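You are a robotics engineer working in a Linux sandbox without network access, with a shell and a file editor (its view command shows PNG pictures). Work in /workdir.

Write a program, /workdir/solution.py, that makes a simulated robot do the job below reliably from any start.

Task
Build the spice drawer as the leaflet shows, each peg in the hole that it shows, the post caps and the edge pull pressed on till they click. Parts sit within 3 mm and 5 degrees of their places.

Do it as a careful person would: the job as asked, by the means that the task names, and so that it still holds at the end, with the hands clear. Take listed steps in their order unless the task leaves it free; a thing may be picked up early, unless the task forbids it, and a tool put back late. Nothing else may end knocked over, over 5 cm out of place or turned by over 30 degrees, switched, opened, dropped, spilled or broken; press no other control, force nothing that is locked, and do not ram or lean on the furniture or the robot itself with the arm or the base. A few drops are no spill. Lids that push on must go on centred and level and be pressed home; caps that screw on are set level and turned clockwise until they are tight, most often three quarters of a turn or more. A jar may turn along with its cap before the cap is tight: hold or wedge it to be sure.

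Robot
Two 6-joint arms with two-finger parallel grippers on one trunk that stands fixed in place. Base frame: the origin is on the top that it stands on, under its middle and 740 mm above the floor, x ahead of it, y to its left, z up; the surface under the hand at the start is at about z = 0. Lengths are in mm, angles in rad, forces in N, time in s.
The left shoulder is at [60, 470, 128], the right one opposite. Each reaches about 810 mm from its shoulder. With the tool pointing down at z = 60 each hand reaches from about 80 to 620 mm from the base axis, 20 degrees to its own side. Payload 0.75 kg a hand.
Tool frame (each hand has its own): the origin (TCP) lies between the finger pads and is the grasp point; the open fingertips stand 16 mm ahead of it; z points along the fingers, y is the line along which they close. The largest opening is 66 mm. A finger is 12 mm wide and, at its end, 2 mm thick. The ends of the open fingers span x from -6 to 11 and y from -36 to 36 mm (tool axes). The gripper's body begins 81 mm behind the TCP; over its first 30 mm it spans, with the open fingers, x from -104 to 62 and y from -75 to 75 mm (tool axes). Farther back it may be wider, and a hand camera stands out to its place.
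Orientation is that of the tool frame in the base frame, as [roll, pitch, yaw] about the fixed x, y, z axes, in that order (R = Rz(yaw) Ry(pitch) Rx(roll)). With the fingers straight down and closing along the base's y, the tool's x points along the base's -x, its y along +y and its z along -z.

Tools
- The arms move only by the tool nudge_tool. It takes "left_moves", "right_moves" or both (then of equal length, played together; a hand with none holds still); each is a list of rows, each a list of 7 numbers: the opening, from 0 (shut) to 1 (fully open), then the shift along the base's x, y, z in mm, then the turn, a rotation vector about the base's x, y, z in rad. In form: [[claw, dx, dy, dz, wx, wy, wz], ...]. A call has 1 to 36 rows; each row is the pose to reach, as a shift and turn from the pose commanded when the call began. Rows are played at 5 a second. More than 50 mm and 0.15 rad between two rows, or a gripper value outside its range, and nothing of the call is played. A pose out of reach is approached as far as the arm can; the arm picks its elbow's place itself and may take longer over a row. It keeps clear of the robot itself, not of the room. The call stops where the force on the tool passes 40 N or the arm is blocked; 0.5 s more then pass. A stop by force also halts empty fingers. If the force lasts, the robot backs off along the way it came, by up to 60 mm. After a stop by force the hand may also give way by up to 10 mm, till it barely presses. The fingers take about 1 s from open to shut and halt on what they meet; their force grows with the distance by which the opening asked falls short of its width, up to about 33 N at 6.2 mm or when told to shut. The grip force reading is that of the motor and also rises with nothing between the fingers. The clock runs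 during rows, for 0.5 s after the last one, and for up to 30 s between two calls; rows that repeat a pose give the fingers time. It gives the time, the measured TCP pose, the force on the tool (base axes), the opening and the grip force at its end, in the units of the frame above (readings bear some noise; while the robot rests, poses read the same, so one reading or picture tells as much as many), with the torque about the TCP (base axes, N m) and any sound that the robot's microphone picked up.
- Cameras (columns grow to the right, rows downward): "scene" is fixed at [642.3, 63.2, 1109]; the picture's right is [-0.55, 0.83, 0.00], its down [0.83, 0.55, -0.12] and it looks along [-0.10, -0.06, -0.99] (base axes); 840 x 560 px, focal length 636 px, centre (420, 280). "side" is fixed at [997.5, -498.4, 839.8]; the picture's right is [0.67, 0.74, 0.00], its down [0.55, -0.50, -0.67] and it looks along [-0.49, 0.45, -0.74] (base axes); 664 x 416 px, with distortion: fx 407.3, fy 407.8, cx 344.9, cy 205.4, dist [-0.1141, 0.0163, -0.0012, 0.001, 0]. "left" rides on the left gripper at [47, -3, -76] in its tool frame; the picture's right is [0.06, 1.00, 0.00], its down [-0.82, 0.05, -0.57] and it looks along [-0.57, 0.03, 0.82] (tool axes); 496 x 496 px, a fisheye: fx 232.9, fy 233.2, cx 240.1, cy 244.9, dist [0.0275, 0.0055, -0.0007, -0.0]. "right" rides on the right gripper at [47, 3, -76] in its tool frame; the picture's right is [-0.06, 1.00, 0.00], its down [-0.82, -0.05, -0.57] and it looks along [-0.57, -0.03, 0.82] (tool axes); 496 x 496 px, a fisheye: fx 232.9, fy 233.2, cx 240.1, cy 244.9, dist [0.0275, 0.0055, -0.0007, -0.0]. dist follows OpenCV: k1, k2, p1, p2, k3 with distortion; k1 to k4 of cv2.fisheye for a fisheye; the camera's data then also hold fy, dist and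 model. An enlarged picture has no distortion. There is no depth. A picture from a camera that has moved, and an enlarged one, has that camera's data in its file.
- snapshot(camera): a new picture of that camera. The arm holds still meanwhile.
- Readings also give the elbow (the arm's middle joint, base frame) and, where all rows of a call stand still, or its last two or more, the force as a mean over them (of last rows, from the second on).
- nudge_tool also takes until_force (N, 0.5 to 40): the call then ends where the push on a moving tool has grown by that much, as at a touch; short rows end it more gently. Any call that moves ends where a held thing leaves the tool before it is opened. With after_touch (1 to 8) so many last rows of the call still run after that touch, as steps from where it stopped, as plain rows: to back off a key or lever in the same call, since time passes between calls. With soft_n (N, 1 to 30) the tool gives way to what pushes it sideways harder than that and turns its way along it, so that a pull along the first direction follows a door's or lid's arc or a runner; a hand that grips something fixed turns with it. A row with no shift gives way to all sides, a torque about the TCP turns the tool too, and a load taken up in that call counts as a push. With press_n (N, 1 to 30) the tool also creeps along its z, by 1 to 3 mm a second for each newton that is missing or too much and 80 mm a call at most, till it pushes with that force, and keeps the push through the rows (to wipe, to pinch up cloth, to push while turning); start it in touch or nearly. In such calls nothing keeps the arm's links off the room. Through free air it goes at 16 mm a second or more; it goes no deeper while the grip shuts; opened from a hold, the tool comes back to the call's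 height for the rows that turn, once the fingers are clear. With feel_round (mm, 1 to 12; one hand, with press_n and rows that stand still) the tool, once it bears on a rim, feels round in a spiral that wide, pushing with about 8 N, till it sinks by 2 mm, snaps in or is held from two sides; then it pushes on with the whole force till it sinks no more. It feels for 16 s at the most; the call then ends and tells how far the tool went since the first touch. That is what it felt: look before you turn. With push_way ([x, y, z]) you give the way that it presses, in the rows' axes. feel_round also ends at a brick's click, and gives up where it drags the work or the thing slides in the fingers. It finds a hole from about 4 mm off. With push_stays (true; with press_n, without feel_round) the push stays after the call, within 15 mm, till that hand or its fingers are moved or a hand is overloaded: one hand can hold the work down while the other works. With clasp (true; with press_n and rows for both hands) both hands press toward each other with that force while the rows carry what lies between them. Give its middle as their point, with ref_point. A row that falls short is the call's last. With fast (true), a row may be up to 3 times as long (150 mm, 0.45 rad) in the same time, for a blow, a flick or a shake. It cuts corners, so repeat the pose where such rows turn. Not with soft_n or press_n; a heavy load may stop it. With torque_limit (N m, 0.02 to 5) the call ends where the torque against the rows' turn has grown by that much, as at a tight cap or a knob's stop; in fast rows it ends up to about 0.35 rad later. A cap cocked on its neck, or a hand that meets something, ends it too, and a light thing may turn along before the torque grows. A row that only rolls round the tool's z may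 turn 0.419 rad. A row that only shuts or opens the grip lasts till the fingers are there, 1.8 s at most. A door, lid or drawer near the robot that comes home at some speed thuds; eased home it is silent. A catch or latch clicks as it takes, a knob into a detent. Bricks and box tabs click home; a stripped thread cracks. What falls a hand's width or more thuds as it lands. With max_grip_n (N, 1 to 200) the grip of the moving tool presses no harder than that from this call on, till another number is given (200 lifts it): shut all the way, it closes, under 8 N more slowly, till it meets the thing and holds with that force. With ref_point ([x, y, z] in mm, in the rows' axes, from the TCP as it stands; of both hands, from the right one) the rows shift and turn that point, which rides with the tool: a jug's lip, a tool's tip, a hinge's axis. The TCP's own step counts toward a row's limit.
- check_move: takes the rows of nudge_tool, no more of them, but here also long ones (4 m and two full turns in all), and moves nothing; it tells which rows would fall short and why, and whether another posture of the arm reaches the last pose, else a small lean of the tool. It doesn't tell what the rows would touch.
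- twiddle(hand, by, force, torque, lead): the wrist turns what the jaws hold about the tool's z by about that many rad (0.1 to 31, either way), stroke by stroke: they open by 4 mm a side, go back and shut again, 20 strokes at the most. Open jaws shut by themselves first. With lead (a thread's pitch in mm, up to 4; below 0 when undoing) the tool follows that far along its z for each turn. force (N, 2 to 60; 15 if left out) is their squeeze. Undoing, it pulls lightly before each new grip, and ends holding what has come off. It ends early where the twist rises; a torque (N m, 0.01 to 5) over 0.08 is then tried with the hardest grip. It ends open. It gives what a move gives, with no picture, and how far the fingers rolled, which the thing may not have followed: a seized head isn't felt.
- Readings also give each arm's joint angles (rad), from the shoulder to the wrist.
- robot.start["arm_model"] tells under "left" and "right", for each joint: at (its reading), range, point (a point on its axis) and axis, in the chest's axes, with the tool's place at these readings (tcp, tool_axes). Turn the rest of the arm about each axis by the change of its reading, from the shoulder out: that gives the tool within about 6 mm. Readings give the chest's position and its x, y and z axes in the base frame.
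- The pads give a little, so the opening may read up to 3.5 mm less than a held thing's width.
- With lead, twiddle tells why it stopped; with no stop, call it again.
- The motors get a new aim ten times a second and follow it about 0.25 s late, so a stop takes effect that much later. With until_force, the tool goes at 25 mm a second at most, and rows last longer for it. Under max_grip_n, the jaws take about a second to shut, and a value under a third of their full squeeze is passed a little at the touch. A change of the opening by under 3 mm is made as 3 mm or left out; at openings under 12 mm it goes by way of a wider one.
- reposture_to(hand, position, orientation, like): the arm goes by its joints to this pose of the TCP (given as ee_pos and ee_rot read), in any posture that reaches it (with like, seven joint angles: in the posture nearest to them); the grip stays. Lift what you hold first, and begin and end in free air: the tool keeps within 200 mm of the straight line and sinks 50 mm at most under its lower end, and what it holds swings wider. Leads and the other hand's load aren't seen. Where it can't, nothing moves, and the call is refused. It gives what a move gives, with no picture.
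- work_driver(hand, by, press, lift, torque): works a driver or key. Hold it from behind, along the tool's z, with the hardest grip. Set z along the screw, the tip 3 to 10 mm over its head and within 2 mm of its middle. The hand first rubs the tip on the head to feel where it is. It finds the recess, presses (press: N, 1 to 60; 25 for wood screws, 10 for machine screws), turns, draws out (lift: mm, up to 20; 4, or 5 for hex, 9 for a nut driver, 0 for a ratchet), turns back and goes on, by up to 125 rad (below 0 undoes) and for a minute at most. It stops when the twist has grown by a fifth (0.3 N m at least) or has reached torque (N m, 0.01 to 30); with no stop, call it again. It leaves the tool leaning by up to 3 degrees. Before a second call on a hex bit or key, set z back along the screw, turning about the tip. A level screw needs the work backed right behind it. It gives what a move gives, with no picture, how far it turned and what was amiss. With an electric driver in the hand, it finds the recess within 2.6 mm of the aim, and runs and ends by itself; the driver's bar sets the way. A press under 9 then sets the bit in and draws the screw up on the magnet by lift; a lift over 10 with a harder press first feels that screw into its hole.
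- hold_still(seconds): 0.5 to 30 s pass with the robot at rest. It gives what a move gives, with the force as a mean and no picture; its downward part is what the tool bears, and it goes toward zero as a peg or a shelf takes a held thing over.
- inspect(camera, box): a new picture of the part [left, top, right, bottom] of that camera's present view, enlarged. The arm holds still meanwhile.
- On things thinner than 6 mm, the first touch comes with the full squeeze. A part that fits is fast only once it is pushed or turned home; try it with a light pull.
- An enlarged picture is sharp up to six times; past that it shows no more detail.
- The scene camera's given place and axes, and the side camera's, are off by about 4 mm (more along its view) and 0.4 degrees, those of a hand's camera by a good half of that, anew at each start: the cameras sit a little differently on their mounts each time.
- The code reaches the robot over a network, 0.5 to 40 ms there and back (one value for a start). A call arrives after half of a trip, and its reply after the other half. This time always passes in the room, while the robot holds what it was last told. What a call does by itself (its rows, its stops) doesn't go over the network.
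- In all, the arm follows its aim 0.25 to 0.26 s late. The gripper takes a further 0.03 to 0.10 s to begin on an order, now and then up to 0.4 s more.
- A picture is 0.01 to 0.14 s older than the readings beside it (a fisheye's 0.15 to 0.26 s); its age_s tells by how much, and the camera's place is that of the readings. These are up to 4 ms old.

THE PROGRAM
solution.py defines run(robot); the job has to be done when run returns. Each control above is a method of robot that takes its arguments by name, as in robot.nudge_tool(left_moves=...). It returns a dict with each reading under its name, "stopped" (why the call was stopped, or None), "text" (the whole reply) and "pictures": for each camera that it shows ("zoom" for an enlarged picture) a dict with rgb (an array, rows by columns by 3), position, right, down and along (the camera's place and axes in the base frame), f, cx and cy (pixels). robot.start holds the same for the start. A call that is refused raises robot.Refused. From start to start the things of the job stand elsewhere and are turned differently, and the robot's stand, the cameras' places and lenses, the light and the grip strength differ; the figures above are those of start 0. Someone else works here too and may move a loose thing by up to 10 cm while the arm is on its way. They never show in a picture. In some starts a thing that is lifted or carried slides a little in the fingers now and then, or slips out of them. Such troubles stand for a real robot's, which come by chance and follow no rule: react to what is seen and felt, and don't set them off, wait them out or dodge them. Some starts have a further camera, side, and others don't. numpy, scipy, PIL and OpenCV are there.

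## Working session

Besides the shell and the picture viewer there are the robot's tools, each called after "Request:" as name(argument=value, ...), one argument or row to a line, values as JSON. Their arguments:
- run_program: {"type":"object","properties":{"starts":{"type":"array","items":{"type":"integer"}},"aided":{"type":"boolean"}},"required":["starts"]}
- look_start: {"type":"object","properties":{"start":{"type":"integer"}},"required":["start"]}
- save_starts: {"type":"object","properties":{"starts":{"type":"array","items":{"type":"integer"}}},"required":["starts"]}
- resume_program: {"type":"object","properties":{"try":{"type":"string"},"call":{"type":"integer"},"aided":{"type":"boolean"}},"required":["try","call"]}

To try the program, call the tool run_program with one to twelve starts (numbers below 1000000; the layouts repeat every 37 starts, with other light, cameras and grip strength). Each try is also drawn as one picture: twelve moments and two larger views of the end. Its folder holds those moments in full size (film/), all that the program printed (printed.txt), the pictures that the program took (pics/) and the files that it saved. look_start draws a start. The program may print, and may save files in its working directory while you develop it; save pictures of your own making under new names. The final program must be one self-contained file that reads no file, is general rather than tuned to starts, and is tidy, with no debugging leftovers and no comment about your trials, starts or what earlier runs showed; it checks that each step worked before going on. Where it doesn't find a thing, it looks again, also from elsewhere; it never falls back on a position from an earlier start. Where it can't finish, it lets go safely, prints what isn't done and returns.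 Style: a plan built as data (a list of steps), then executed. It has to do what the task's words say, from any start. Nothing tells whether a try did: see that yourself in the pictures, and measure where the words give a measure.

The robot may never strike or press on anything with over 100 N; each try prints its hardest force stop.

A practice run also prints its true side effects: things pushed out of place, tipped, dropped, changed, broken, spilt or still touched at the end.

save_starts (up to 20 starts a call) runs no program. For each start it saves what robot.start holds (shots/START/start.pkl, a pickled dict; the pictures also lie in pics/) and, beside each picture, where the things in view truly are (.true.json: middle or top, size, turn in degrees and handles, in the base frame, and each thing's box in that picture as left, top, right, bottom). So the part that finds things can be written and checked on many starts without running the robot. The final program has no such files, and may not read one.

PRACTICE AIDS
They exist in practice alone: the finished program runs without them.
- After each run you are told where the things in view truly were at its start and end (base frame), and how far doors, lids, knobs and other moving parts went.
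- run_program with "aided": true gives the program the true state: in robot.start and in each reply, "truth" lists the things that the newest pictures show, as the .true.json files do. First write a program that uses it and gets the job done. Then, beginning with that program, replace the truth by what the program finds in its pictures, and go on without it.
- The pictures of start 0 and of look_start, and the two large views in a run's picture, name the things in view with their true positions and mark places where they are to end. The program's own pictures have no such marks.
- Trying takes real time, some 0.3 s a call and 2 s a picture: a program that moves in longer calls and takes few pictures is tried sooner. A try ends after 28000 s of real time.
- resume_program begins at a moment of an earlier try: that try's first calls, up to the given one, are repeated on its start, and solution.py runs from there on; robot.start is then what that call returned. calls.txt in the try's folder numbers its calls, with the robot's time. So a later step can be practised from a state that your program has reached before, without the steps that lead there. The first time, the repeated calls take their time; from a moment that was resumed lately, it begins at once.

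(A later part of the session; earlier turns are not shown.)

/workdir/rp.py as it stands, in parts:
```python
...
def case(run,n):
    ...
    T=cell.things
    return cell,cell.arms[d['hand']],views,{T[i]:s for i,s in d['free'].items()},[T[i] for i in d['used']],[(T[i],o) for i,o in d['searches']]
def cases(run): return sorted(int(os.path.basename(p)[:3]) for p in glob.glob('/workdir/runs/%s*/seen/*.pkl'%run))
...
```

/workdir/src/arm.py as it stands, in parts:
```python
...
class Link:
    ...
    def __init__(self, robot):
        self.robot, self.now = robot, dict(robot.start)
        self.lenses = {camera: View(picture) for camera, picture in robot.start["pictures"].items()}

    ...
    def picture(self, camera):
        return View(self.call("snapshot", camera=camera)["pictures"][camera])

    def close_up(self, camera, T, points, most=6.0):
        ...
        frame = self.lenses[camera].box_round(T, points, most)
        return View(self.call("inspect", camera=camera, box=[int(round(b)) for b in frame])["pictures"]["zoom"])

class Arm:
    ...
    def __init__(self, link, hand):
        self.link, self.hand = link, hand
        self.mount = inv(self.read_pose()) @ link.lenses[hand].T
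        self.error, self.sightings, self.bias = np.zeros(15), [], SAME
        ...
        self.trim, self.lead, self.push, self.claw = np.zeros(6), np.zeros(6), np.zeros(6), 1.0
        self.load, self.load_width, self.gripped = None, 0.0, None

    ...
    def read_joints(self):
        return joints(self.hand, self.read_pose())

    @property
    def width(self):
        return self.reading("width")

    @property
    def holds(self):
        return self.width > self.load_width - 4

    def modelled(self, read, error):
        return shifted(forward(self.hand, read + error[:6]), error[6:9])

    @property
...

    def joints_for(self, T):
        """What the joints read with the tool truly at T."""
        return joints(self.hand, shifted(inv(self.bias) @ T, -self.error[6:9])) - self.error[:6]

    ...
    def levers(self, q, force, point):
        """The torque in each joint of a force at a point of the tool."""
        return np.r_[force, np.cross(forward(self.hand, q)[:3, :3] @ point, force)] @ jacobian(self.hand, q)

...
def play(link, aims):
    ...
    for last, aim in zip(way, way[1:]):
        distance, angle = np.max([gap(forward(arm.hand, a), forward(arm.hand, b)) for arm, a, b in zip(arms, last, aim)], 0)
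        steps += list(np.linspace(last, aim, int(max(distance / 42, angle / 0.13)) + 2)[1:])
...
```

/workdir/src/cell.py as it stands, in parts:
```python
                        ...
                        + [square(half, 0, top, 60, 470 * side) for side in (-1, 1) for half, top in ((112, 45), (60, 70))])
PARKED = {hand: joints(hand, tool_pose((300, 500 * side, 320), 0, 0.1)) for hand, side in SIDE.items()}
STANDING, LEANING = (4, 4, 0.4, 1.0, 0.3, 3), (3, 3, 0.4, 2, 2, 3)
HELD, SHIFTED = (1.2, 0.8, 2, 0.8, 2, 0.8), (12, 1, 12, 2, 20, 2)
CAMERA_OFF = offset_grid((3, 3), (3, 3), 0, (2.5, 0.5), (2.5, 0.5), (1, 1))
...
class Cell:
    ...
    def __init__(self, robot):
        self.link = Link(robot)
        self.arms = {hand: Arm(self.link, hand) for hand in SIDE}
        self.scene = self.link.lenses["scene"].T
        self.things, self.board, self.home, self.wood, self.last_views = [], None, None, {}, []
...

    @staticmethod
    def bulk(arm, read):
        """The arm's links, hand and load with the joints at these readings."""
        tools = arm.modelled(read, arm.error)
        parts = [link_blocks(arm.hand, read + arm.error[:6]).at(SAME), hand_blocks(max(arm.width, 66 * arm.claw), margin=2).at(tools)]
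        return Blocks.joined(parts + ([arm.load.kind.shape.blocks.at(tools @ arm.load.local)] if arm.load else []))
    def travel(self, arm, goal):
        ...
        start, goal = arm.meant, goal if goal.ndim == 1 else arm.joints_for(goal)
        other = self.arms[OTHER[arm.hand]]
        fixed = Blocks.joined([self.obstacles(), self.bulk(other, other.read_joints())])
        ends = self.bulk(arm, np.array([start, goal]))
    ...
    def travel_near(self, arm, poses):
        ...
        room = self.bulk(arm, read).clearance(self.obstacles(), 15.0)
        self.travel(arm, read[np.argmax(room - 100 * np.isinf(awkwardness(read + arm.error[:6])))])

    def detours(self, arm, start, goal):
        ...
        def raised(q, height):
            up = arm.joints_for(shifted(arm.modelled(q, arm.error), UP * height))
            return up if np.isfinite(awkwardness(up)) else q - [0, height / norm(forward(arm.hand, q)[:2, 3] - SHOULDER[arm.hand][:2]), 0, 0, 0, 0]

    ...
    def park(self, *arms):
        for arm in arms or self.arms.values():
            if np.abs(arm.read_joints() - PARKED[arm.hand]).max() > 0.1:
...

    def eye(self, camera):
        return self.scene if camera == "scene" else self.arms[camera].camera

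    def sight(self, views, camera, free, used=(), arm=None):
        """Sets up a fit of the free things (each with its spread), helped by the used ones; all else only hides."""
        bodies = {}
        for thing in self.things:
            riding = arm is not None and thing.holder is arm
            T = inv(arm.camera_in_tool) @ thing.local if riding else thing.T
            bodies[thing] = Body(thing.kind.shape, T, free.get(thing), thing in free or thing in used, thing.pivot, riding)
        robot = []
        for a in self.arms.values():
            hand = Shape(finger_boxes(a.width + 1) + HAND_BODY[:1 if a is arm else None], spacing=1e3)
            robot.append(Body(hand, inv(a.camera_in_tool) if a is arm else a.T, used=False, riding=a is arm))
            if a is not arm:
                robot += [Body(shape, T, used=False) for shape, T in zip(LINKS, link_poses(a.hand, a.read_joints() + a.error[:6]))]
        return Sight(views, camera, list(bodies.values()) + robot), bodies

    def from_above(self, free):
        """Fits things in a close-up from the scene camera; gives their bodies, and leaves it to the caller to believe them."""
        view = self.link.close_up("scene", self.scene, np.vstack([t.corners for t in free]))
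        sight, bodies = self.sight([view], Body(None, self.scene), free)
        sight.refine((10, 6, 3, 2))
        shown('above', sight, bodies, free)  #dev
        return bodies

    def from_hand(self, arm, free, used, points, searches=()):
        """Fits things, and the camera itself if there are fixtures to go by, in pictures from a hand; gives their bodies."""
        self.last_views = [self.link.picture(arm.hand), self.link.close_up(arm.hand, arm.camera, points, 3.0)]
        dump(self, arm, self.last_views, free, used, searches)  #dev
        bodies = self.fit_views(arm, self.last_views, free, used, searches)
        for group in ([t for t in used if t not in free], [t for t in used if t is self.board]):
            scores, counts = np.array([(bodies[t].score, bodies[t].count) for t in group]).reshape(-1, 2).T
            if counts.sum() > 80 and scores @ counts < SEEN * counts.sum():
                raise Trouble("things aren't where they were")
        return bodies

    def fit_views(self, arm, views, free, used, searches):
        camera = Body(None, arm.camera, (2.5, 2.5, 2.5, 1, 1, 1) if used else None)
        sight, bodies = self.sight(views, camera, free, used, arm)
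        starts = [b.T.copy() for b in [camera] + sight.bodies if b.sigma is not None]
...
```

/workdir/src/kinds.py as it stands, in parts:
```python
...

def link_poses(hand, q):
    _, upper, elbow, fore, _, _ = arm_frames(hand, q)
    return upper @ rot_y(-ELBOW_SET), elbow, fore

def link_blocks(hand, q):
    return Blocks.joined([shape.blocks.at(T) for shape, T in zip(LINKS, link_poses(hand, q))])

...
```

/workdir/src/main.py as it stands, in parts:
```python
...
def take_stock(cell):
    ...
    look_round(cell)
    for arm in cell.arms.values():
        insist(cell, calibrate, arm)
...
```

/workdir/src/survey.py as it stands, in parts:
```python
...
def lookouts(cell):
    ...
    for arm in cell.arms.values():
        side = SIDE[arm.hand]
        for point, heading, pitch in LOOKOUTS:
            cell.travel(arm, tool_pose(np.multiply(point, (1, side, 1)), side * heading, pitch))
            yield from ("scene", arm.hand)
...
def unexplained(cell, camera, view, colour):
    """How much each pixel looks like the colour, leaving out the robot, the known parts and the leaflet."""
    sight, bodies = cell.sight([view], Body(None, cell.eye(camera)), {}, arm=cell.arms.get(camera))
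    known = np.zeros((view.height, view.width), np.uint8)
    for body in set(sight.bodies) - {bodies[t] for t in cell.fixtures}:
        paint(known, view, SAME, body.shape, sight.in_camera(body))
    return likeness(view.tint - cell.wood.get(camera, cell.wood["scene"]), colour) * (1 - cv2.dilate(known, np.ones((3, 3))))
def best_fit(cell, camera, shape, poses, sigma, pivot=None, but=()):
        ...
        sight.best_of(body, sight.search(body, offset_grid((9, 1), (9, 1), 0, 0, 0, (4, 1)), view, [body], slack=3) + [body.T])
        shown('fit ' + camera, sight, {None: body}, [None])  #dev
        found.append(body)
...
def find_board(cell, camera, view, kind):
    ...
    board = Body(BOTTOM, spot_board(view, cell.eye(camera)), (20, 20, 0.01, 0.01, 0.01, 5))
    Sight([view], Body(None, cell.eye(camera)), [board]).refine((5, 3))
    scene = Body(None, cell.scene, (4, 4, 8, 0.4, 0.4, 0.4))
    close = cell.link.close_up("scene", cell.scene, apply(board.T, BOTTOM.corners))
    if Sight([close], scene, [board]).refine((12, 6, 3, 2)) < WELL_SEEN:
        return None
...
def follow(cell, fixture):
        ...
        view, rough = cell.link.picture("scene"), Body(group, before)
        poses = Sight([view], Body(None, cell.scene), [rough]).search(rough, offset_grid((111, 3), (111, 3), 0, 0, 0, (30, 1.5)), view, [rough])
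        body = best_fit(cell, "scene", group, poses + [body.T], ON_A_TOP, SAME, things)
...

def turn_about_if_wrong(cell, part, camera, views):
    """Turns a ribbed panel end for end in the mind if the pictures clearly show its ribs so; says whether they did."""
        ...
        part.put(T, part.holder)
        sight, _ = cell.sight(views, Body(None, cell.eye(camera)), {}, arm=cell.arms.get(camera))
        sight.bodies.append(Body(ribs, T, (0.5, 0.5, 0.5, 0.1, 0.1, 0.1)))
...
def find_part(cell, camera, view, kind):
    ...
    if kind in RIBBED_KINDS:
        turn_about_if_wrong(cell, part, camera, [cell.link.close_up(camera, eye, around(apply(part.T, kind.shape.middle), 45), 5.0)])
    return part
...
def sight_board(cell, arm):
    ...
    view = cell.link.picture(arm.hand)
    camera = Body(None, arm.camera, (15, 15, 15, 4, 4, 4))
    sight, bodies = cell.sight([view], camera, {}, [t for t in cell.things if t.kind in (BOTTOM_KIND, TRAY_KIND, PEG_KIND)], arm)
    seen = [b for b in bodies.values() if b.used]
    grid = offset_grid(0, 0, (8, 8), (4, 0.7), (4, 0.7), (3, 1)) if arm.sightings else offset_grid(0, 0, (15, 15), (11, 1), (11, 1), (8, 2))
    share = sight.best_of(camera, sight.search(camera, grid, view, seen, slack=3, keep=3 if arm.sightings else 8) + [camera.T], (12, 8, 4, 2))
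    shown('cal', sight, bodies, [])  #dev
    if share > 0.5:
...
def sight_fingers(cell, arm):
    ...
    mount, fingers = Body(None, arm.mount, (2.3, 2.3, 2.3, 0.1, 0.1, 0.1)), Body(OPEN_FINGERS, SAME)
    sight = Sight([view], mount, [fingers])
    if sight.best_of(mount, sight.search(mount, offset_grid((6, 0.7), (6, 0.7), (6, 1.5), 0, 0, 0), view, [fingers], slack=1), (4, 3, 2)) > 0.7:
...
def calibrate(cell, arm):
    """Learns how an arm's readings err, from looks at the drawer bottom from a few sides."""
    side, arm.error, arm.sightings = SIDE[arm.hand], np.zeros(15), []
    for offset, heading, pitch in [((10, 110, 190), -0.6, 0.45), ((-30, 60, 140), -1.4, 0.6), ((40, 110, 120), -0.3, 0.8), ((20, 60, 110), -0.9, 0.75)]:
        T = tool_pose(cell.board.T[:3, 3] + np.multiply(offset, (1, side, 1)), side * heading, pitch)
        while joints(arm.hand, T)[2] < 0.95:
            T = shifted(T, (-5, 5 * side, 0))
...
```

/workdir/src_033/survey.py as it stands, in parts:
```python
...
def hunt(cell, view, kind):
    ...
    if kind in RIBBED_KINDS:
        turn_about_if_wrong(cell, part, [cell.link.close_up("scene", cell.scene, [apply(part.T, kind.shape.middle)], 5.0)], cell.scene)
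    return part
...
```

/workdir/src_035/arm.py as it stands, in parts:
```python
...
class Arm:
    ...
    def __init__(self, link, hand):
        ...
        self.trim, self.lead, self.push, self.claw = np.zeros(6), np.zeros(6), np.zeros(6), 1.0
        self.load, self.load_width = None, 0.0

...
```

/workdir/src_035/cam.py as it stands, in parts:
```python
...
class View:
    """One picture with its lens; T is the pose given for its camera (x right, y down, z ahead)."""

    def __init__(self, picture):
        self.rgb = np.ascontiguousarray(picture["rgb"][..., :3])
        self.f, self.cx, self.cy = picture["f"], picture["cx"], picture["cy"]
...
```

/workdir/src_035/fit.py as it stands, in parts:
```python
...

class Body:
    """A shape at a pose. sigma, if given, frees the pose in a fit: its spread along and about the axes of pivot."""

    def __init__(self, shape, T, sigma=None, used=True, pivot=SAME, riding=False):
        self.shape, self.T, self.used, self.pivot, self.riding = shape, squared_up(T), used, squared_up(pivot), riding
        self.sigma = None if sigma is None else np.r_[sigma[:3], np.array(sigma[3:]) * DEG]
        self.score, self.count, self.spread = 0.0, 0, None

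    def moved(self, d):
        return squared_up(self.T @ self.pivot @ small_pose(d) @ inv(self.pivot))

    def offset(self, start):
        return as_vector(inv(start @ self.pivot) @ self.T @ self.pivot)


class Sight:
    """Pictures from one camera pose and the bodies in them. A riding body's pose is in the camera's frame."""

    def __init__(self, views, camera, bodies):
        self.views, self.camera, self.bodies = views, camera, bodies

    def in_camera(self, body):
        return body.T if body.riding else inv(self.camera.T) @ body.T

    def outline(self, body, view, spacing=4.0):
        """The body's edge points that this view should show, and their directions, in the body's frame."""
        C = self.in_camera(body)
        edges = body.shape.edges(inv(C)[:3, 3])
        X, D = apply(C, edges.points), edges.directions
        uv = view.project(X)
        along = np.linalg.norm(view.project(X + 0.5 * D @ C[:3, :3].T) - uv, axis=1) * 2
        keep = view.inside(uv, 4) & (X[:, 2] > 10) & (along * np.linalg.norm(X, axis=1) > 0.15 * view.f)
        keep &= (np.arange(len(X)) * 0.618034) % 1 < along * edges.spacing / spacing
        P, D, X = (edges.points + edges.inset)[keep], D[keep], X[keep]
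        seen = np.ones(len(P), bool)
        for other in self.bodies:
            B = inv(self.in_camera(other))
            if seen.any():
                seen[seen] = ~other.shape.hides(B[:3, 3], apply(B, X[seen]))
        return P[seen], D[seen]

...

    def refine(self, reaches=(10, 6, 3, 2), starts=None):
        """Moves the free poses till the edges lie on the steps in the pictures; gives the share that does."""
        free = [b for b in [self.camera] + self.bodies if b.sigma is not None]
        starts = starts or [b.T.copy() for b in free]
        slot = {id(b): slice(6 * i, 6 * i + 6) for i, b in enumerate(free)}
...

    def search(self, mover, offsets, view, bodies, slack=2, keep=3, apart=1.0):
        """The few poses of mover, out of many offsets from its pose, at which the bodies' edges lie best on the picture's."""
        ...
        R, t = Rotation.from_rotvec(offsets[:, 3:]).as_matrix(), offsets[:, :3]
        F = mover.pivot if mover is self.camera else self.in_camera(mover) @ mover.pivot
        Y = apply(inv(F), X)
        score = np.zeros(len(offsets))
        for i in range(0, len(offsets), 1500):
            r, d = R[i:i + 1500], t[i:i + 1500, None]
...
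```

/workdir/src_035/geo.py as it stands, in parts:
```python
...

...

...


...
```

```bash
cd /workdir && cp -r src src_036 && cat > /tmp/e1.py <<'EOF'
from sub import *
# ---- geo: kinematics take the shoulder's place
sub('geo','def arm_frames(hand, q):','def arm_frames(shoulder, q):')
sub('geo','waist = pose(SHOULDER[hand]) @','waist = pose(shoulder) @')
sub('geo','''def forward(hand, q):
    return arm_frames(hand, q)[-1]''','''def forward(shoulder, q):
    return arm_frames(shoulder, q)[-1]''')
sub('geo','def joints(hand, T):','def joints(shoulder, T):')
sub('geo','- SHOULDER[hand]\n','- shoulder\n')
sub('geo','def jacobian(hand, q):','def jacobian(q):')
sub('geo','frames = arm_frames(hand, q)','frames = arm_frames(np.zeros(3), q)')
sub('kinds','''def link_poses(hand, q):
    _, upper, elbow, fore, _, _ = arm_frames(hand, q)''','''def link_poses(shoulder, q):
    _, upper, elbow, fore, _, _ = arm_frames(shoulder, q)''')
sub('kinds','''def link_blocks(hand, q):
    return Blocks.joined([shape.blocks.at(T) for shape, T in zip(LINKS, link_poses(hand, q))])''','''def link_blocks(shoulder, q):
    return Blocks.joined([shape.blocks.at(T) for shape, T in zip(LINKS, link_poses(shoulder, q))])''')
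# ---- cam
sub('cam','''    """One picture with its lens; T is the pose given for its camera (x right, y down, z ahead)."""

    def __init__(self, picture):
''','''    """One picture with its lens; T is the pose given for the named camera (x right, y down, z ahead)."""

    def __init__(self, camera, picture):
        self.camera = camera
''')
# ---- shapes: a box doesn't hide from an eye inside it
cut('shapes','        def crosses(boxes, d):','            for r, z0, z1 in self.rods:\n                a, b = (d','''        def crosses(boxes, d):
            a, b = (boxes[None, :, 0] + 0.03 - eye) / d[:, None], (boxes[None, :, 1] - 0.03 - eye) / d[:, None]
            return (np.maximum(np.minimum(a, b).max(2), 0) < np.minimum(np.maximum(a, b).min(2), 1)).any(1)

        near = crosses(self.bounds[None], d)
        d = d[near]
        if len(d):
            hit = crosses(self.boxes[((eye < self.boxes[:, 0]) | (eye > self.boxes[:, 1])).any(1)], d)
''')
sub('shapes','"""Which points the shape hides from eye."""','"""Which points the shape hides from eye; a box with the eye inside it hides nothing."""')
# ---- fit
cut('fit','class Body:','    @staticmethod\n    def steps','''class Body:
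    """A shape or a camera at a pose, which is in the frame of its carrier if it rides with a camera.
    sigma, if given, frees the pose in a fit: its spread along and about the axes of pivot."""

    def __init__(self, shape, T, sigma=None, used=True, pivot=SAME, carrier=None):
        self.shape, self.T, self.used, self.pivot, self.carrier = shape, squared_up(T), used, squared_up(pivot), carrier
        self.sigma = None if sigma is None else np.r_[sigma[:3], np.array(sigma[3:]) * DEG]
        self.score, self.count, self.spread = 0.0, 0, None

    @property
    def placed(self):
        return self.T if self.carrier is None else self.carrier.T @ self.T

    def moved(self, d):
        return squared_up(self.T @ self.pivot @ small_pose(d) @ inv(self.pivot))

    def offset(self, start):
        return as_vector(inv(start @ self.pivot) @ self.T @ self.pivot)


class Sight:
    """Pictures, each with the body that stands for its camera, and the bodies in them."""

    def __init__(self, views, bodies):
        self.views, self.bodies, self.cameras = views, bodies, list(dict.fromkeys(views.values()))

    @property
    def free(self):
        return [b for b in self.cameras + self.bodies if b.sigma is not None]

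    def in_camera(self, body, view):
        return inv(self.views[view].T) @ body.placed

    def outline(self, body, view, spacing=4.0):
        """The body's edge points that this view should show, and their directions, in the body's frame."""
        C = self.in_camera(body, view)
        edges = body.shape.edges(inv(C)[:3, 3])
        X, D = apply(C, edges.points), edges.directions
        uv = view.project(X)
        along = norm(view.project(X + 0.5 * D @ C[:3, :3].T) - uv) * 2
        keep = view.inside(uv, 4) & (X[:, 2] > 10) & (along * norm(X) > 0.15 * view.f)
        keep &= (np.arange(len(X)) * 0.618034) % 1 < along * edges.spacing / spacing
        P, D, X = (edges.points + edges.inset)[keep], D[keep], X[keep]
        seen = np.ones(len(P), bool)
        for other in self.bodies:
            if seen.any():
                B = inv(self.in_camera(other, view))
                seen[seen] = ~other.shape.hides(B[:3, 3], apply(B, X[seen]))
        return P[seen], D[seen]

    def normals(self, body, view, P, D):
        C = self.in_camera(body, view)
        X = apply(C, P)
        uv = view.project(X)
        t = view.project(X + 0.2 * D @ C[:3, :3].T) - uv
        t /= np.maximum(norm(t)[:, None], 1e-9)
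        return X, uv, np.c_[-t[:, 1], t[:, 0]]

''')
cut('fit','    def refine(self','    def search(self','''    def matches(self, reach):
        """For each used body in each view: its edge points, their pixels and normals, and the steps near them."""
        for body, view in itertools.product([b for b in self.bodies if b.used], self.views):
            P, D = self.outline(body, view)
            if len(P):
                _, uv, n = self.normals(body, view, P, D)
                yield (body, view, P, uv, n) + self.steps(view, uv, n, reach)

    def refine(self, reaches=(10, 6, 3, 2), starts=None):
        """Moves the free poses till the edges lie on the steps in the pictures; gives the share that does."""
        free = self.free
        starts = starts or [b.T.copy() for b in free]
        slot = {b: slice(6 * i, 6 * i + 6) for i, b in enumerate(free)}
        prior = np.concatenate([1 / b.sigma ** 2 for b in free])
        for reach in reaches:
            matches = list(self.matches(reach))
            for width in (0.6 * reach, 0.45 * reach, 0.35 * reach):
                H = np.diag(prior)
                g = -prior * np.concatenate([b.offset(s) for b, s in zip(free, starts)])
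                for body, view, P, uv, n, place, strength in matches:
                    X = apply(self.in_camera(body, view), P)
                    now = view.project(X)
                    miss = place - ((now - uv) * n).sum(1)[:, None]
                    like = ramp(strength, FAINT, CLEAR) * (1 + np.minimum(strength, 0.3)) / (1 + (miss / width) ** 2) ** 2
                    pick = like.argmax(1)[:, None]
                    w, r = np.take_along_axis(like, pick, 1)[:, 0], np.take_along_axis(miss, pick, 1)[:, 0]
                    G = np.stack([((view.project(X + 0.05 * e) - now) * n).sum(1) / 0.05 for e in np.eye(3)], 1)
                    w /= (PIXEL_NOISE ** 2 + (SHAPE_NOISE * norm(G)) ** 2) * (3 + len(P) / INDEPENDENT_EDGES)
                    J = np.zeros((len(P), len(prior)))
                    for mover, sign in ((body, 1), (body.carrier, 1), (self.views[view], -1)):
                        if mover in slot:
                            F = self.in_camera(mover, view) @ mover.pivot
                            A = sign * G @ F[:3, :3]
                            J[:, slot[mover]] += np.c_[A, np.cross(apply(inv(F), X), A)]
                    H += (J.T * w) @ J
                    g += (J.T * w) @ r
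                step = np.linalg.solve(H, g)
                for b in free:
                    b.T = b.moved(step[slot[b]])
        for b in free:
            b.spread = np.linalg.inv(H)[slot[b], slot[b]]
        return self.rate()

    def rate(self):
        """Gives each body the share of its edge points that lie on a step, and returns that share over all.
        Cameras that show a fair number of points count alike."""
        tally = np.zeros((len(self.bodies), len(self.cameras), 2))
        for body, view, P, _, _, place, strength in self.matches(3):
            hits = (ramp(strength, FAINT, CLEAR) * np.exp(-(place / 1.5) ** 2)).max(1)
            tally[self.bodies.index(body), self.cameras.index(self.views[view])] += hits.sum(), len(P)

        def share(hits, counts):
            return (hits / np.maximum(counts, 100)).sum() / max(np.minimum(counts / 100, 1).sum(), 1e-9)

        for body, (hits, counts) in zip(self.bodies, tally.transpose(0, 2, 1)):
            body.score, body.count = share(hits, counts), counts.sum()
        return share(*tally.sum(0).T)

''')
sub('fit','''        F = mover.pivot if mover is self.camera else self.in_camera(mover) @ mover.pivot
        Y = apply(inv(F), X)
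''','''        if mover is self.views[view]:
            R, t = R.transpose(0, 2, 1), -np.einsum("nji,nj->ni", R, t)
        F = self.in_camera(mover, view) @ mover.pivot
        Y = apply(inv(F), X)
''')
sub('fit','''            r, d = R[i:i + 1500], t[i:i + 1500, None]
            Z = (Y - d) @ r if mover is self.camera else Y @ r.transpose(0, 2, 1) + d
''','''            Z = Y @ R[i:i + 1500].transpose(0, 2, 1) + t[i:i + 1500, None]
''')
sub('fit','''            Z = (Y[::10] - t[i]) @ R[i] if mover is self.camera else Y[::10] @ R[i].T + t[i]
            flow = view.project(apply(F, Z)) - centre
            if all(np.abs(flow - other).max() > apart * (3 * slack + 2) for''','''            flow = view.project(apply(F, Y[::10] @ R[i].T + t[i])) - centre
            if all(np.abs(flow - other).max() > 3 * slack + 2 for''')
sub('fit','slack=2, keep=3, apart=1.0):','slack=2, keep=3):')
sub('fit','''        free = [b for b in [self.camera] + self.bodies if b.sigma is not None]
        starts, best''','''        free = self.free
        starts, best''')
sub('fit','everything = [self.camera] + self.bodies','everything = self.cameras + self.bodies')
# ---- arm
sub('arm','{camera: View(picture) for','{camera: View(camera, picture) for')
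sub('arm','return View(self.call("snapshot"','return View(camera, self.call("snapshot"')
sub('arm','return View(self.call("inspect"','return View(camera, self.call("inspect"')
sub('arm','self.link, self.hand = link, hand\n','self.link, self.hand, self.side, self.base, self.other = link, hand, SIDE[hand], SHOULDER[hand], None\n')
sub('arm','self.load, self.load_width, self.gripped = None, 0.0, None','self.load, self.load_width = None, 0.0')
sub('arm','return joints(self.hand, self.read_pose())','return joints(self.base, self.read_pose())')
sub('arm','''        return shifted(forward(self.hand, read + error[:6]), error[6:9])
''','''        return forward(self.base + error[6:9], read + error[:6])

    @property
    def shoulder(self):
        return self.base + self.error[6:9]

    def posture(self, T):
        """The true joint angles with the tool at T."""
        return joints(self.shoulder, T)
''')
sub('arm','return joints(self.hand, shifted(inv(self.bias) @ T, -self.error[6:9])) - self.error[:6]','return self.posture(inv(self.bias) @ T) - self.error[:6]')
sub('arm','forward(self.hand,','forward(self.base,',0)
sub('arm','jacobian(self.hand, q)','jacobian(q)')
sub('arm','forward(arm.hand,','forward(arm.base,',0)
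# ---- plan
sub('plan','OTHER = {"left": "right", "right": "left"}\n','')
sub('plan','    hand: str\n','    arm: object\n')
sub('plan','Grips(self.hand,','Grips(self.arm,')
sub('plan','def reach_cost(hand, tools, rise):','def reach_cost(arm, tools, rise):')
sub('plan','awkwardness(joints(hand, T))','awkwardness(arm.posture(T))')
sub('plan','def access_cost(hand,','def access_cost(arm,')
sub('plan','reach_cost(hand, tools[some], rise)','reach_cost(arm, tools[some], rise)')
sub('plan','link_blocks(hand, joints(hand, tools[some]))','link_blocks(arm.shoulder, arm.posture(tools[some]))')
sub('plan','def grips_at(hand,','def grips_at(arm,')
sub('plan','return Grips(hand, G, np.broadcast_to(width, G.shape[:2]), access_cost(hand,','return Grips(arm, G, np.broadcast_to(width, G.shape[:2]), access_cost(arm,')
sub('plan','def meeting_tools(hand):','def meeting_tools(arm):')
sub('plan','* SIDE[hand],','* arm.side,')
sub('plan','reach_cost(hand, tools, 0) + (z','reach_cost(arm, tools, 0) + (z')
sub('plan','Grips(OTHER[givers.hand],','Grips(givers.arm.other,')
sub('plan','meeting_tools(givers.hand)','meeting_tools(givers.arm)')
sub('plan','reach_cost(takers.hand,','reach_cost(takers.arm,')
sub('plan','link_blocks(g.hand, joints(g.hand, parts[best] @ g.G))','link_blocks(g.arm.shoulder, g.arm.posture(parts[best] @ g.G))')
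cut('plan','def best_route',None,'''def best_route(kind, direct, givers, ends, obstacles, most=3):
    """The cheapest of the direct routes and those with hand-overs from the givers' grips to each arm's ends (as grips_at gives them)."""
    routes, tails, turns = [Route(np.inf, [], [])] + direct, {}, kind.turns[::max(1, len(kind.turns) // 8)]
    for arm in ends:
        last = Grips(arm, *kind.grips[:2], ends[arm].cost.min(0)).sample(220)
        tails[arm] = [Route(cost, [Grips(arm, T @ G, width, cost)], []) for T in turns for G, width, cost in zip(last.G, last.width, last.cost)]
    for more in reversed(range(most)):
        for grips in givers:
            least = grips.cost.min(initial=np.inf) + min([r.cost for r in tails[grips.arm.other]], default=np.inf) + HAND_OVER_COST
            if least < min(r.cost for r in routes):
                routes += hand_overs(kind, grips, tails[grips.arm.other], obstacles)
        if not more or np.isfinite(min(r.cost for r in routes)):
            break
        tails = {arm: hand_overs(kind, Grips(arm, *kind.grips).sample(120), tails[arm.other], obstacles, 120) for arm in ends}
    return min(routes, key=lambda r: r.cost)


def route_from_rest(kind, T, ends, obstacles, most):
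    """The cheapest route for a part that rests at T."""
    direct, givers = [], []
    for arm in ends:
        starts = grips_at(arm, kind, T, LIFT, PICK_SPREAD, obstacles)
        first = starts[starts.cost.argmin(0), np.arange(starts.cost.shape[1])]
        total = first.cost + ends[arm].cost.min(0)
        direct.append(Route(total.min(), [first[total.argmin()]], []))
        givers.append(first.sample(220))
    return best_route(kind, direct, givers, ends, obstacles, most)
''')
# ---- cell
sub('cell','{hand: joints(hand, tool_pose','{hand: joints(SHOULDER[hand], tool_pose')
sub('cell','''        self.arms = {hand: Arm(self.link, hand) for hand in SIDE}
''','''        self.arms = left, right = [Arm(self.link, hand) for hand in SIDE]
        left.other, right.other = right, left
''')
sub('cell','link_blocks(arm.hand, read','link_blocks(arm.shoulder, read')
sub('cell','''        other = self.arms[OTHER[arm.hand]]
        fixed = Blocks.joined([self.obstacles(), self.bulk(other, other.read_joints())])''','''        fixed = Blocks.joined([self.obstacles(), self.bulk(arm.other, arm.other.read_joints())])''')
sub('cell','forward(arm.hand,','forward(arm.base,',0)
sub('cell','SHOULDER[arm.hand][:2]','arm.base[:2]')
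sub('cell','np.isinf(awkwardness(read + arm.error[:6])))])','np.isinf(awkwardness(read + arm.error[:6])) - 100 * (read[:, 2] < 0.35))])')
sub('cell','arms or self.arms.values()','arms or self.arms')
cut('cell','    def eye(self',None,'''    def eye(self, camera):
        return next((arm.camera for arm in self.arms if arm.hand == camera), self.scene)

    def sight(self, views, free=(), used=(), sigma=None):
        """Sets up a fit of the free things (each with its spread) and, if sigma is given, the cameras, helped by the used things;
        all else only hides. Gives the sight, and the bodies of the things and of the cameras, these by their names."""
        cameras = {view.camera: Body(None, self.eye(view.camera), sigma) for view in views}

        def body(shape, T, holder, *more):
            carrier = cameras.get(holder.hand) if isinstance(holder, Arm) else None
            return Body(shape, T if carrier is None else inv(carrier.T) @ T, *more, carrier=carrier)

        things = {t: body(t.kind.shape, t.T, t.holder, free[t] if t in free else None, t in free or t in used, t.pivot) for t in self.things}
        robot = [body(shape, T, arm, None, False) for arm in self.arms for shape, T in arm.shapes]
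        return Sight({view: cameras[view.camera] for view in views}, [*things.values(), *robot]), things | cameras

    def from_above(self, free):
        """Fits things in a close-up from the scene camera; gives their bodies, and leaves it to the caller to believe them."""
        sight, bodies = self.sight([self.link.close_up("scene", self.scene, np.vstack([t.corners for t in free]))], free)
        sight.refine((10, 6, 3, 2))
        shown('above', sight, bodies, free, self)  #dev
        return bodies

    def from_hands(self, targets, free, used, offsets=None):
        """Fits things, and the cameras if there are used things to go by, in two pictures from each of the hands: a whole one and
        a close-up of its target points. The free things are first sought at the offsets. Gives the bodies."""
        pairs = [(self.link.picture(arm.hand), self.link.close_up(arm.hand, arm.camera, points, 3.0)) for arm, points in targets.items()]
        self.last_views = [view for pair in pairs for view in pair]
        dump(self, self.last_views, free, used, offsets)  #dev
        return self.fit_views(pairs, free, used, offsets)  #dev

    def fit_views(self, pairs, free, used, offsets):  #dev
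        sight, bodies = self.sight(self.last_views, free, used, (2.5, 2.5, 2.5, 1, 1, 1) if used else None)
        starts = [b.T.copy() for b in sight.free]
        scenery = [b for b in sight.bodies if b.used and b.carrier is None]
        for pair in pairs if used else ():
            camera = sight.views[pair[0]]
            Sight(dict.fromkeys(pair, camera), sight.bodies).only(camera, scenery, sight.search(camera, CAMERA_OFF, pair[0], scenery))
        view, slack = (pairs[0][0], 2) if len(pairs) == 1 else (pairs[1][1], 3)
        for body in [bodies[t] for t in free if offsets is not None]:
            sight.only(body, [body], sight.search(body, offsets, view, [body], slack, keep=4))
        sight.refine((4, 2), starts)
        shown('hand ' + ' '.join(pair[0].camera[0] for pair in pairs), sight, bodies, free, self)  #dev
        for group in ([t for t in used if t not in free], [t for t in used if t is self.board]):
            scores, counts = np.array([(bodies[t].score, bodies[t].count) for t in group]).reshape(-1, 2).T
            if counts.sum() > 80 and scores @ counts < SEEN * counts.sum():
                raise Trouble("things aren't where they were")
        return bodies

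    def believe(self, bodies, things=()):
        """Takes over fitted poses: first those of the hands' cameras, then those of the things."""
        for arm in self.arms:
            if arm.hand in bodies:
                arm.correct(bodies[arm.hand].T)
        for thing in things:
            thing.put(bodies[thing].placed, thing.holder)

    def watch(self, arm, poses):
        """Takes the other hand to where it sees an arm's load from the side as that goes through the poses, and is out of its way."""
        watcher, part = arm.other, arm.load
        watcher.grip(66)
        watcher.bias = SAME
        tools = poses @ inv(part.local)
        swept = [self.bulk(arm, q) for q in arm.joints_for(np.array([arm.T, *tools, tools[-1] @ at(0, 0, -STAND_OFF)]))]
        points = part.kind.shape.points[self.random.permutation(len(part.kind.shape.points))[:60]]
        points = np.array([apply(T, points) for T in poses])
        grid = np.meshgrid(np.arange(0, 360, 15) * DEG, np.arange(30, 81, 12) * DEG, np.arange(4) * np.pi / 2, (0, 0.25), (130, 170, 220, 280, 350))
        heading, pitch, roll, lean, distance = (a.ravel() for a in grid)
        eyes = tool_pose(points.mean((0, 1)), heading, pitch) @ rot_z(roll) @ pose(-distance[:, None] * UP)
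        posts = eyes @ rot_y(lean) @ pose(-HAND_CAMERA)
        cost = awkwardness(watcher.posture(posts)) / 2 + 4 * (1 - np.abs(eyes[:, :3, 2] @ tools[0, :3, 1])) + distance / 150
        posts, cost = posts[np.isfinite(cost)], cost[np.isfinite(cost)]
        room = self.bulk(watcher, watcher.joints_for(posts)).clearance(Blocks.joined([self.obstacles(), *swept]), 40.0)
        cost += 2 * ramp(room, 40, 18) + 100 * ramp(room, 18, -20)
        posts, cost = posts[np.argsort(cost)[:80]], np.sort(cost)[:80]
        standing = [(t.kind.shape, t.T) for t in self.things if not isinstance(t.holder, Arm)]
        screens = [Group(standing + [(arm.shapes[0][0], T)]) for T in tools]
        for i, T in enumerate(posts):
            camera = T @ watcher.camera_in_tool
            for screen, P in zip(screens, points):
                hidden = screen.hides(camera[:3, 3], P) | watcher.shapes[0][0].hides(HAND_CAMERA, apply(inv(T), P))
                lens = self.link.lenses[watcher.hand]
                cost[i] += 6 * (hidden | ~lens.inside(lens.project(apply(inv(camera), P)), 25)).mean() / len(poses)
        log('  watch %.1f' % cost.min(), (posts[cost.argmin()] @ watcher.camera_in_tool)[:3, 3] - points.mean((0, 1)), 'y', tools[0, :3, 1])  #dev
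        self.travel(watcher, posts[cost.argmin()])
''')
sub('arm','''    def joints_for(self, T):''','''    @property
    def shapes(self):
        """The hand and the links, each with its pose."""
        hand = Shape(finger_boxes(self.width + 1) + HAND_BODY, spacing=1e3)
        return [(hand, self.T), *zip(LINKS, link_poses(self.shoulder, self.read_joints() + self.error[:6]))]

    def joints_for(self, T):''')
sub('cell','HELD, SHIFTED = (1.2, 0.8, 2, 0.8, 2, 0.8), (12, 1, 12, 2, 20, 2)','HELD = (4, 0.8, 4, 0.8, 4, 0.8)')
sub('cell','STANDING, LEANING = (4, 4, 0.4, 1.0, 0.3, 3), (3, 3, 0.4, 2, 2, 3)','STANDING, LEANING, EDGE_ON = (4, 4, 0.4, 1.0, 0.3, 3), (3, 3, 0.4, 2, 2, 3), (1, 4, 0.4, 1.0, 0.3, 3)')
# ---- survey
sub('survey','cell.arms.values()','cell.arms',0)
sub('survey','SHOULDER[arm.hand][:2]','arm.base[:2]')
sub('survey','''        side = SIDE[arm.hand]
        for point, heading, pitch in LOOKOUTS:
            cell.travel(arm, tool_pose(np.multiply(point, (1, side, 1)), side * heading, pitch))''','''        for point, heading, pitch in LOOKOUTS:
            cell.travel(arm, tool_pose(np.multiply(point, (1, arm.side, 1)), arm.side * heading, pitch))''')
sub('survey','''    sight, bodies = cell.sight([view], Body(None, cell.eye(camera)), {}, arm=cell.arms.get(camera))
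    known''','''    sight, bodies = cell.sight([view])
    known''')
sub('survey','sight.in_camera(body))','sight.in_camera(body, view))')
sub('survey','cell.sight([view], Body(None, cell.eye(camera)), {}, arm=cell.arms.get(camera))','cell.sight([view])')
sub('survey',"{None: body}, [None])","{None: body}, [None], cell)")
sub('survey','Sight([view], Body(None, cell.eye(camera)), [board])','Sight({view: Body(None, cell.eye(camera))}, [board])')
sub('survey','Sight([close], scene, [board])','Sight({close: scene}, [board])')
sub('survey','Sight([view], Body(None, cell.scene), [rough])','Sight({view: Body(None, cell.scene)}, [rough])')
sub('survey','def turn_about_if_wrong(cell, part, camera, views):','def turn_about_if_wrong(cell, part, views):')
sub('survey','cell.sight(views, Body(None, cell.eye(camera)), {}, arm=cell.arms.get(camera))','cell.sight(views)')
sub('survey','turn_about_if_wrong(cell, part, camera, [','turn_about_if_wrong(cell, part, [')
sub('survey','''    camera = Body(None, arm.camera, (15, 15, 15, 4, 4, 4))
    sight, bodies = cell.sight([view], camera, {}, [t for t in cell.things if t.kind in (BOTTOM_KIND, TRAY_KIND, PEG_KIND)], arm)
    seen = [b for b in bodies.values() if b.used]
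''','''    sight, bodies = cell.sight([view], (), [t for t in cell.things if t.kind in (BOTTOM_KIND, TRAY_KIND, PEG_KIND)], (15, 15, 15, 4, 4, 4))
    camera, seen = bodies[arm.hand], [b for b in sight.bodies if b.used]
''')
sub('survey',"shown('cal', sight, bodies, [])","shown('cal', sight, bodies, [], cell)")
sub('survey','Sight([view], mount, [fingers])','Sight({view: mount}, [fingers])')
sub('survey','side, arm.error, arm.sightings = SIDE[arm.hand], np.zeros(15), []','side, arm.error, arm.sightings = arm.side, np.zeros(15), []')
sub('survey','while joints(arm.hand, T)[2]','while arm.posture(T)[2]')
sub('main','cell.arms.values()','cell.arms',0)
EOF
./py /tmp/e1.py; cat rp.py
```

```text
"""offline replay of from_hand dumps"""
import os,sys,glob,hashlib,pickle,json
os.environ['DEVLOG']='/tmp/devlog.txt'; os.environ['DEVPIC']='/tmp/seen'
for _f in 'geo cam shapes fit find kinds plan arm cell survey carry work main devhooks'.split():
    exec(compile(open(f'/workdir/src/{_f}.py').read(),f'/workdir/src/{_f}.py','exec'))
np.set_printoptions(precision=1, suppress=True, linewidth=200)
def pic_index(run):
    f=run+'/index.pkl'
    if not os.path.exists(f):
        pickle.dump({hashlib.md5(np.ascontiguousarray(cv2.imread(p)[...,::-1]).tobytes()).hexdigest():p for p in glob.glob(run+'/pics/*.png')},open(f,'wb'))
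    return pickle.load(open(f,'rb'))
def case(run,n):
    run=glob.glob('/workdir/runs/%s*'%run)[0] if not os.path.isdir(run) else run
    cell,d=restore(None,'%s/seen/%03d.pkl'%(run,n)); ix=pic_index(run); views=[]
    for v in d['views']:
        w=View.__new__(View); w.__dict__.update(v); w.rgb=np.ascontiguousarray(cv2.imread(ix[v['rgb']])[...,::-1]); views.append(w)
    T=cell.things
    return cell,cell.arms[d['hand']],views,{T[i]:s for i,s in d['free'].items()},[T[i] for i in d['used']],[(T[i],o) for i,o in d['searches']]
def cases(run): return sorted(int(os.path.basename(p)[:3]) for p in glob.glob('/workdir/runs/%s*/seen/*.pkl'%run))
def residuals(sight,body,view,reach=4):
    """edge points (body frame), outward-signed misses in mm, ok mask"""
    P,D=sight.outline(body,view,3); X,uv,n=sight.normals(body,view,P,D); pl,st=sight.steps(view,uv,n,reach)
    G=np.stack([((view.project(X+0.05*e)-uv)*n).sum(1)/0.05 for e in np.eye(3)],1)@sight.in_camera(body)[:3,:3]
    return P,D,G,pl,st
```

```bash
cd /workdir && ./bd.sh run /workdir/runs/036_start52/cp_09.pkl 99
```

```text
(no output)
```

Request:
resume_program(
  try="036_start52",
  call=543,
  aided=true,
)

```text
start 52: the program ran to its end; ended at 2144 s after 939 calls; force stops 0; side effects: none; picture: runs/037_start52/film.png
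truly, at the start (base frame, mm): drawer bottom middle [450.0, -88.0, 11.0], turned 91.0 degrees; corner post middle [360.0, 144.0, 52.0], turned 90.0 degrees; corner post middle [360.0, 198.0, 52.0], turned 90.0 degrees; corner post middle [360.0, 252.0, 52.0], turned 90.0 degrees; corner post middle [360.0, 306.0, 52.0], turned 90.0 degrees; jar peg middle [622.0, 55.0, 34.0], turned -40.0 degrees; jar peg middle [430.0, 198.0, 41.0], turned 90.0 degrees; jar peg middle [430.0, 252.0, 41.0], turned 90.0 degrees; jar peg middle [226.0, 198.0, 34.0], turned -98.0 degrees; short divider middle [575.0, -460.0, 36.0], turned 90.0 degrees; short divider middle [575.0, -310.0, 36.0], turned 90.0 degrees; long divider middle [522.0, -385.0, 36.0], turned 90.0 degrees; plain side panel middle [475.0, -385.0, 44.0], turned 90.0 degrees; ribbed side panel middle [427.0, -385.0, 44.0], turned 90.0 degrees; back panel middle [377.0, -385.0, 44.0], turned 90.0 degrees; oak front panel middle [322.0, -385.0, 44.0], turned 90.0 degrees
truly, at the end (base frame, mm): drawer bottom middle [434.0, -88.0, 11.0], turned 88.0 degrees; corner post middle [537.0, -220.0, 55.0], turned 88.0 degrees; corner post middle [329.0, 44.0, 55.0], turned -92.0 degrees; corner post middle [321.0, -213.0, 55.0], turned -2.0 degrees; corner post middle [545.0, 37.0, 55.0], turned 178.0 degrees; jar peg middle [500.0, -60.0, 44.0], turned -57.0 degrees; jar peg middle [369.0, -22.0, 44.0], turned -77.0 degrees; jar peg middle [412.0, -57.0, 44.0], turned 106.0 degrees; jar peg middle [458.0, 10.0, 44.0], turned 21.0 degrees; short divider middle [396.0, -151.0, 49.0], turned 88.0 degrees; short divider middle [466.0, -153.0, 49.0], turned 88.0 degrees; long divider middle [430.0, -91.0, 49.0], turned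 178.0 degrees; plain side panel middle [437.0, 40.0, 57.0], turned 178.0 degrees; ribbed side panel middle [429.0, -213.0, 57.0], turned 178.0 degrees; back panel middle [327.0, -85.0, 57.0], turned 88.0 degrees; oak front panel middle [538.0, -92.0, 57.0], turned 88.0 degrees
reached 99
```

```bash
cd /workdir; grep -n "^STEP\|^== \|TROUBLE\|  seat\|   !" runs/037_start52/log.txt | cut -c1-170
```

```text
1:STEP 9 the ribbed side panel at (0, -128) on the drawer bottom
37:  seat ribbed side panel 0.76/1091 [ 0.7  0.   1.4 -0.1 -0.   0.1]
38:== checkpoint 10 call 615 robot time 847.8 real 781 cpu 21
39:STEP 10 the plain side panel at (0, 128) on the drawer bottom
78:  seat plain side panel 0.85/508 [ 0.1 -0.7 -0.1 -0.2 -0.3 -0.1]
79:== checkpoint 11 call 704 robot time 990.5 real 979 cpu 43
80:STEP 11 the oak front panel at (108, 0) on the drawer bottom
125:  seat oak front panel 0.85/703 [-1.2  0.2 -0.2 -0.  -0.   0. ]
126:== checkpoint 12 call 784 robot time 1102.1 real 1205 cpu 69
127:STEP 12 the back panel at (-108, 0) on the drawer bottom
164:  seat back panel 0.84/764 [-0.7 -0.1 -0.5  0.   0.2  0.2]
165:== checkpoint 13 call 857 robot time 1210.3 real 1421 cpu 96
166:STEP 13 the long divider at (-2, 0) on the drawer bottom
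220:  seat long divider 0.88/546 [ 0.1  0.2 -0.2 -0.1 -0.1  0.3]
221:== checkpoint 14 call 963 robot time 1354.0 real 1719 cpu 143
222:STEP 14 the short divider at (-35, -64) on the drawer bottom
271:  seat short divider 0.91/447 [-0.2  0.6 -1.3  0.3 -0.1 -0. ]
272:== checkpoint 15 call 1060 robot time 1477.7 real 1952 cpu 183
273:STEP 15 the short divider at (35, -64) on the drawer bottom
324:  seat short divider 0.94/500 [-0.9  0.5 -0.5  0.3 -0.2  0.1]
325:== checkpoint 16 call 1161 robot time 1613.3 real 2236 cpu 227
326:STEP 16 the cap at (108, -128) on the drawer bottom
358:  seat cap 0.69/424 [ 0.1  0.3  0.6 -0.7  1.1 -0.6]
359:== checkpoint 17 call 1227 robot time 1725.0 real 2406 cpu 248
360:STEP 17 the cap at (108, 128) on the drawer bottom
391:  seat cap 0.72/403 [ 0.  -0.2  1.  -0.7 -1.2  0.7]
392:== checkpoint 18 call 1280 robot time 1811.0 real 2554 cpu 264
393:STEP 18 the cap at (-108, -128) on the drawer bottom
424:  seat cap 0.74/544 [ 0.   0.2  1.2 -0.8  1.  -0.3]
425:== checkpoint 19 call 1347 robot time 1938.6 real 2737 cpu 284
426:STEP 19 the cap at (-108, 128) on the drawer bottom
457:  seat cap 0.79/471 [ 0.1 -0.1  0.9  0.4  1.   0.4]
458:== checkpoint 20 call 1400 robot time 2019.6 real 2872 cpu 302
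459:STEP 20 the edge pull at (108, 0) on the drawer bottom
499:  seat edge pull 0.81/1386 [-0.1 -0.2 -0.  -0.1 -0.3 -0.2]
500:== checkpoint 21 call 1478 robot time 2142.1 real 3079 cpu 331
501:STEP 21 a last look
509:== checkpoint 99 call 1482 robot time 2142.1 real 3085 cpu 333
```

View /workdir/runs/037_start52/film.png

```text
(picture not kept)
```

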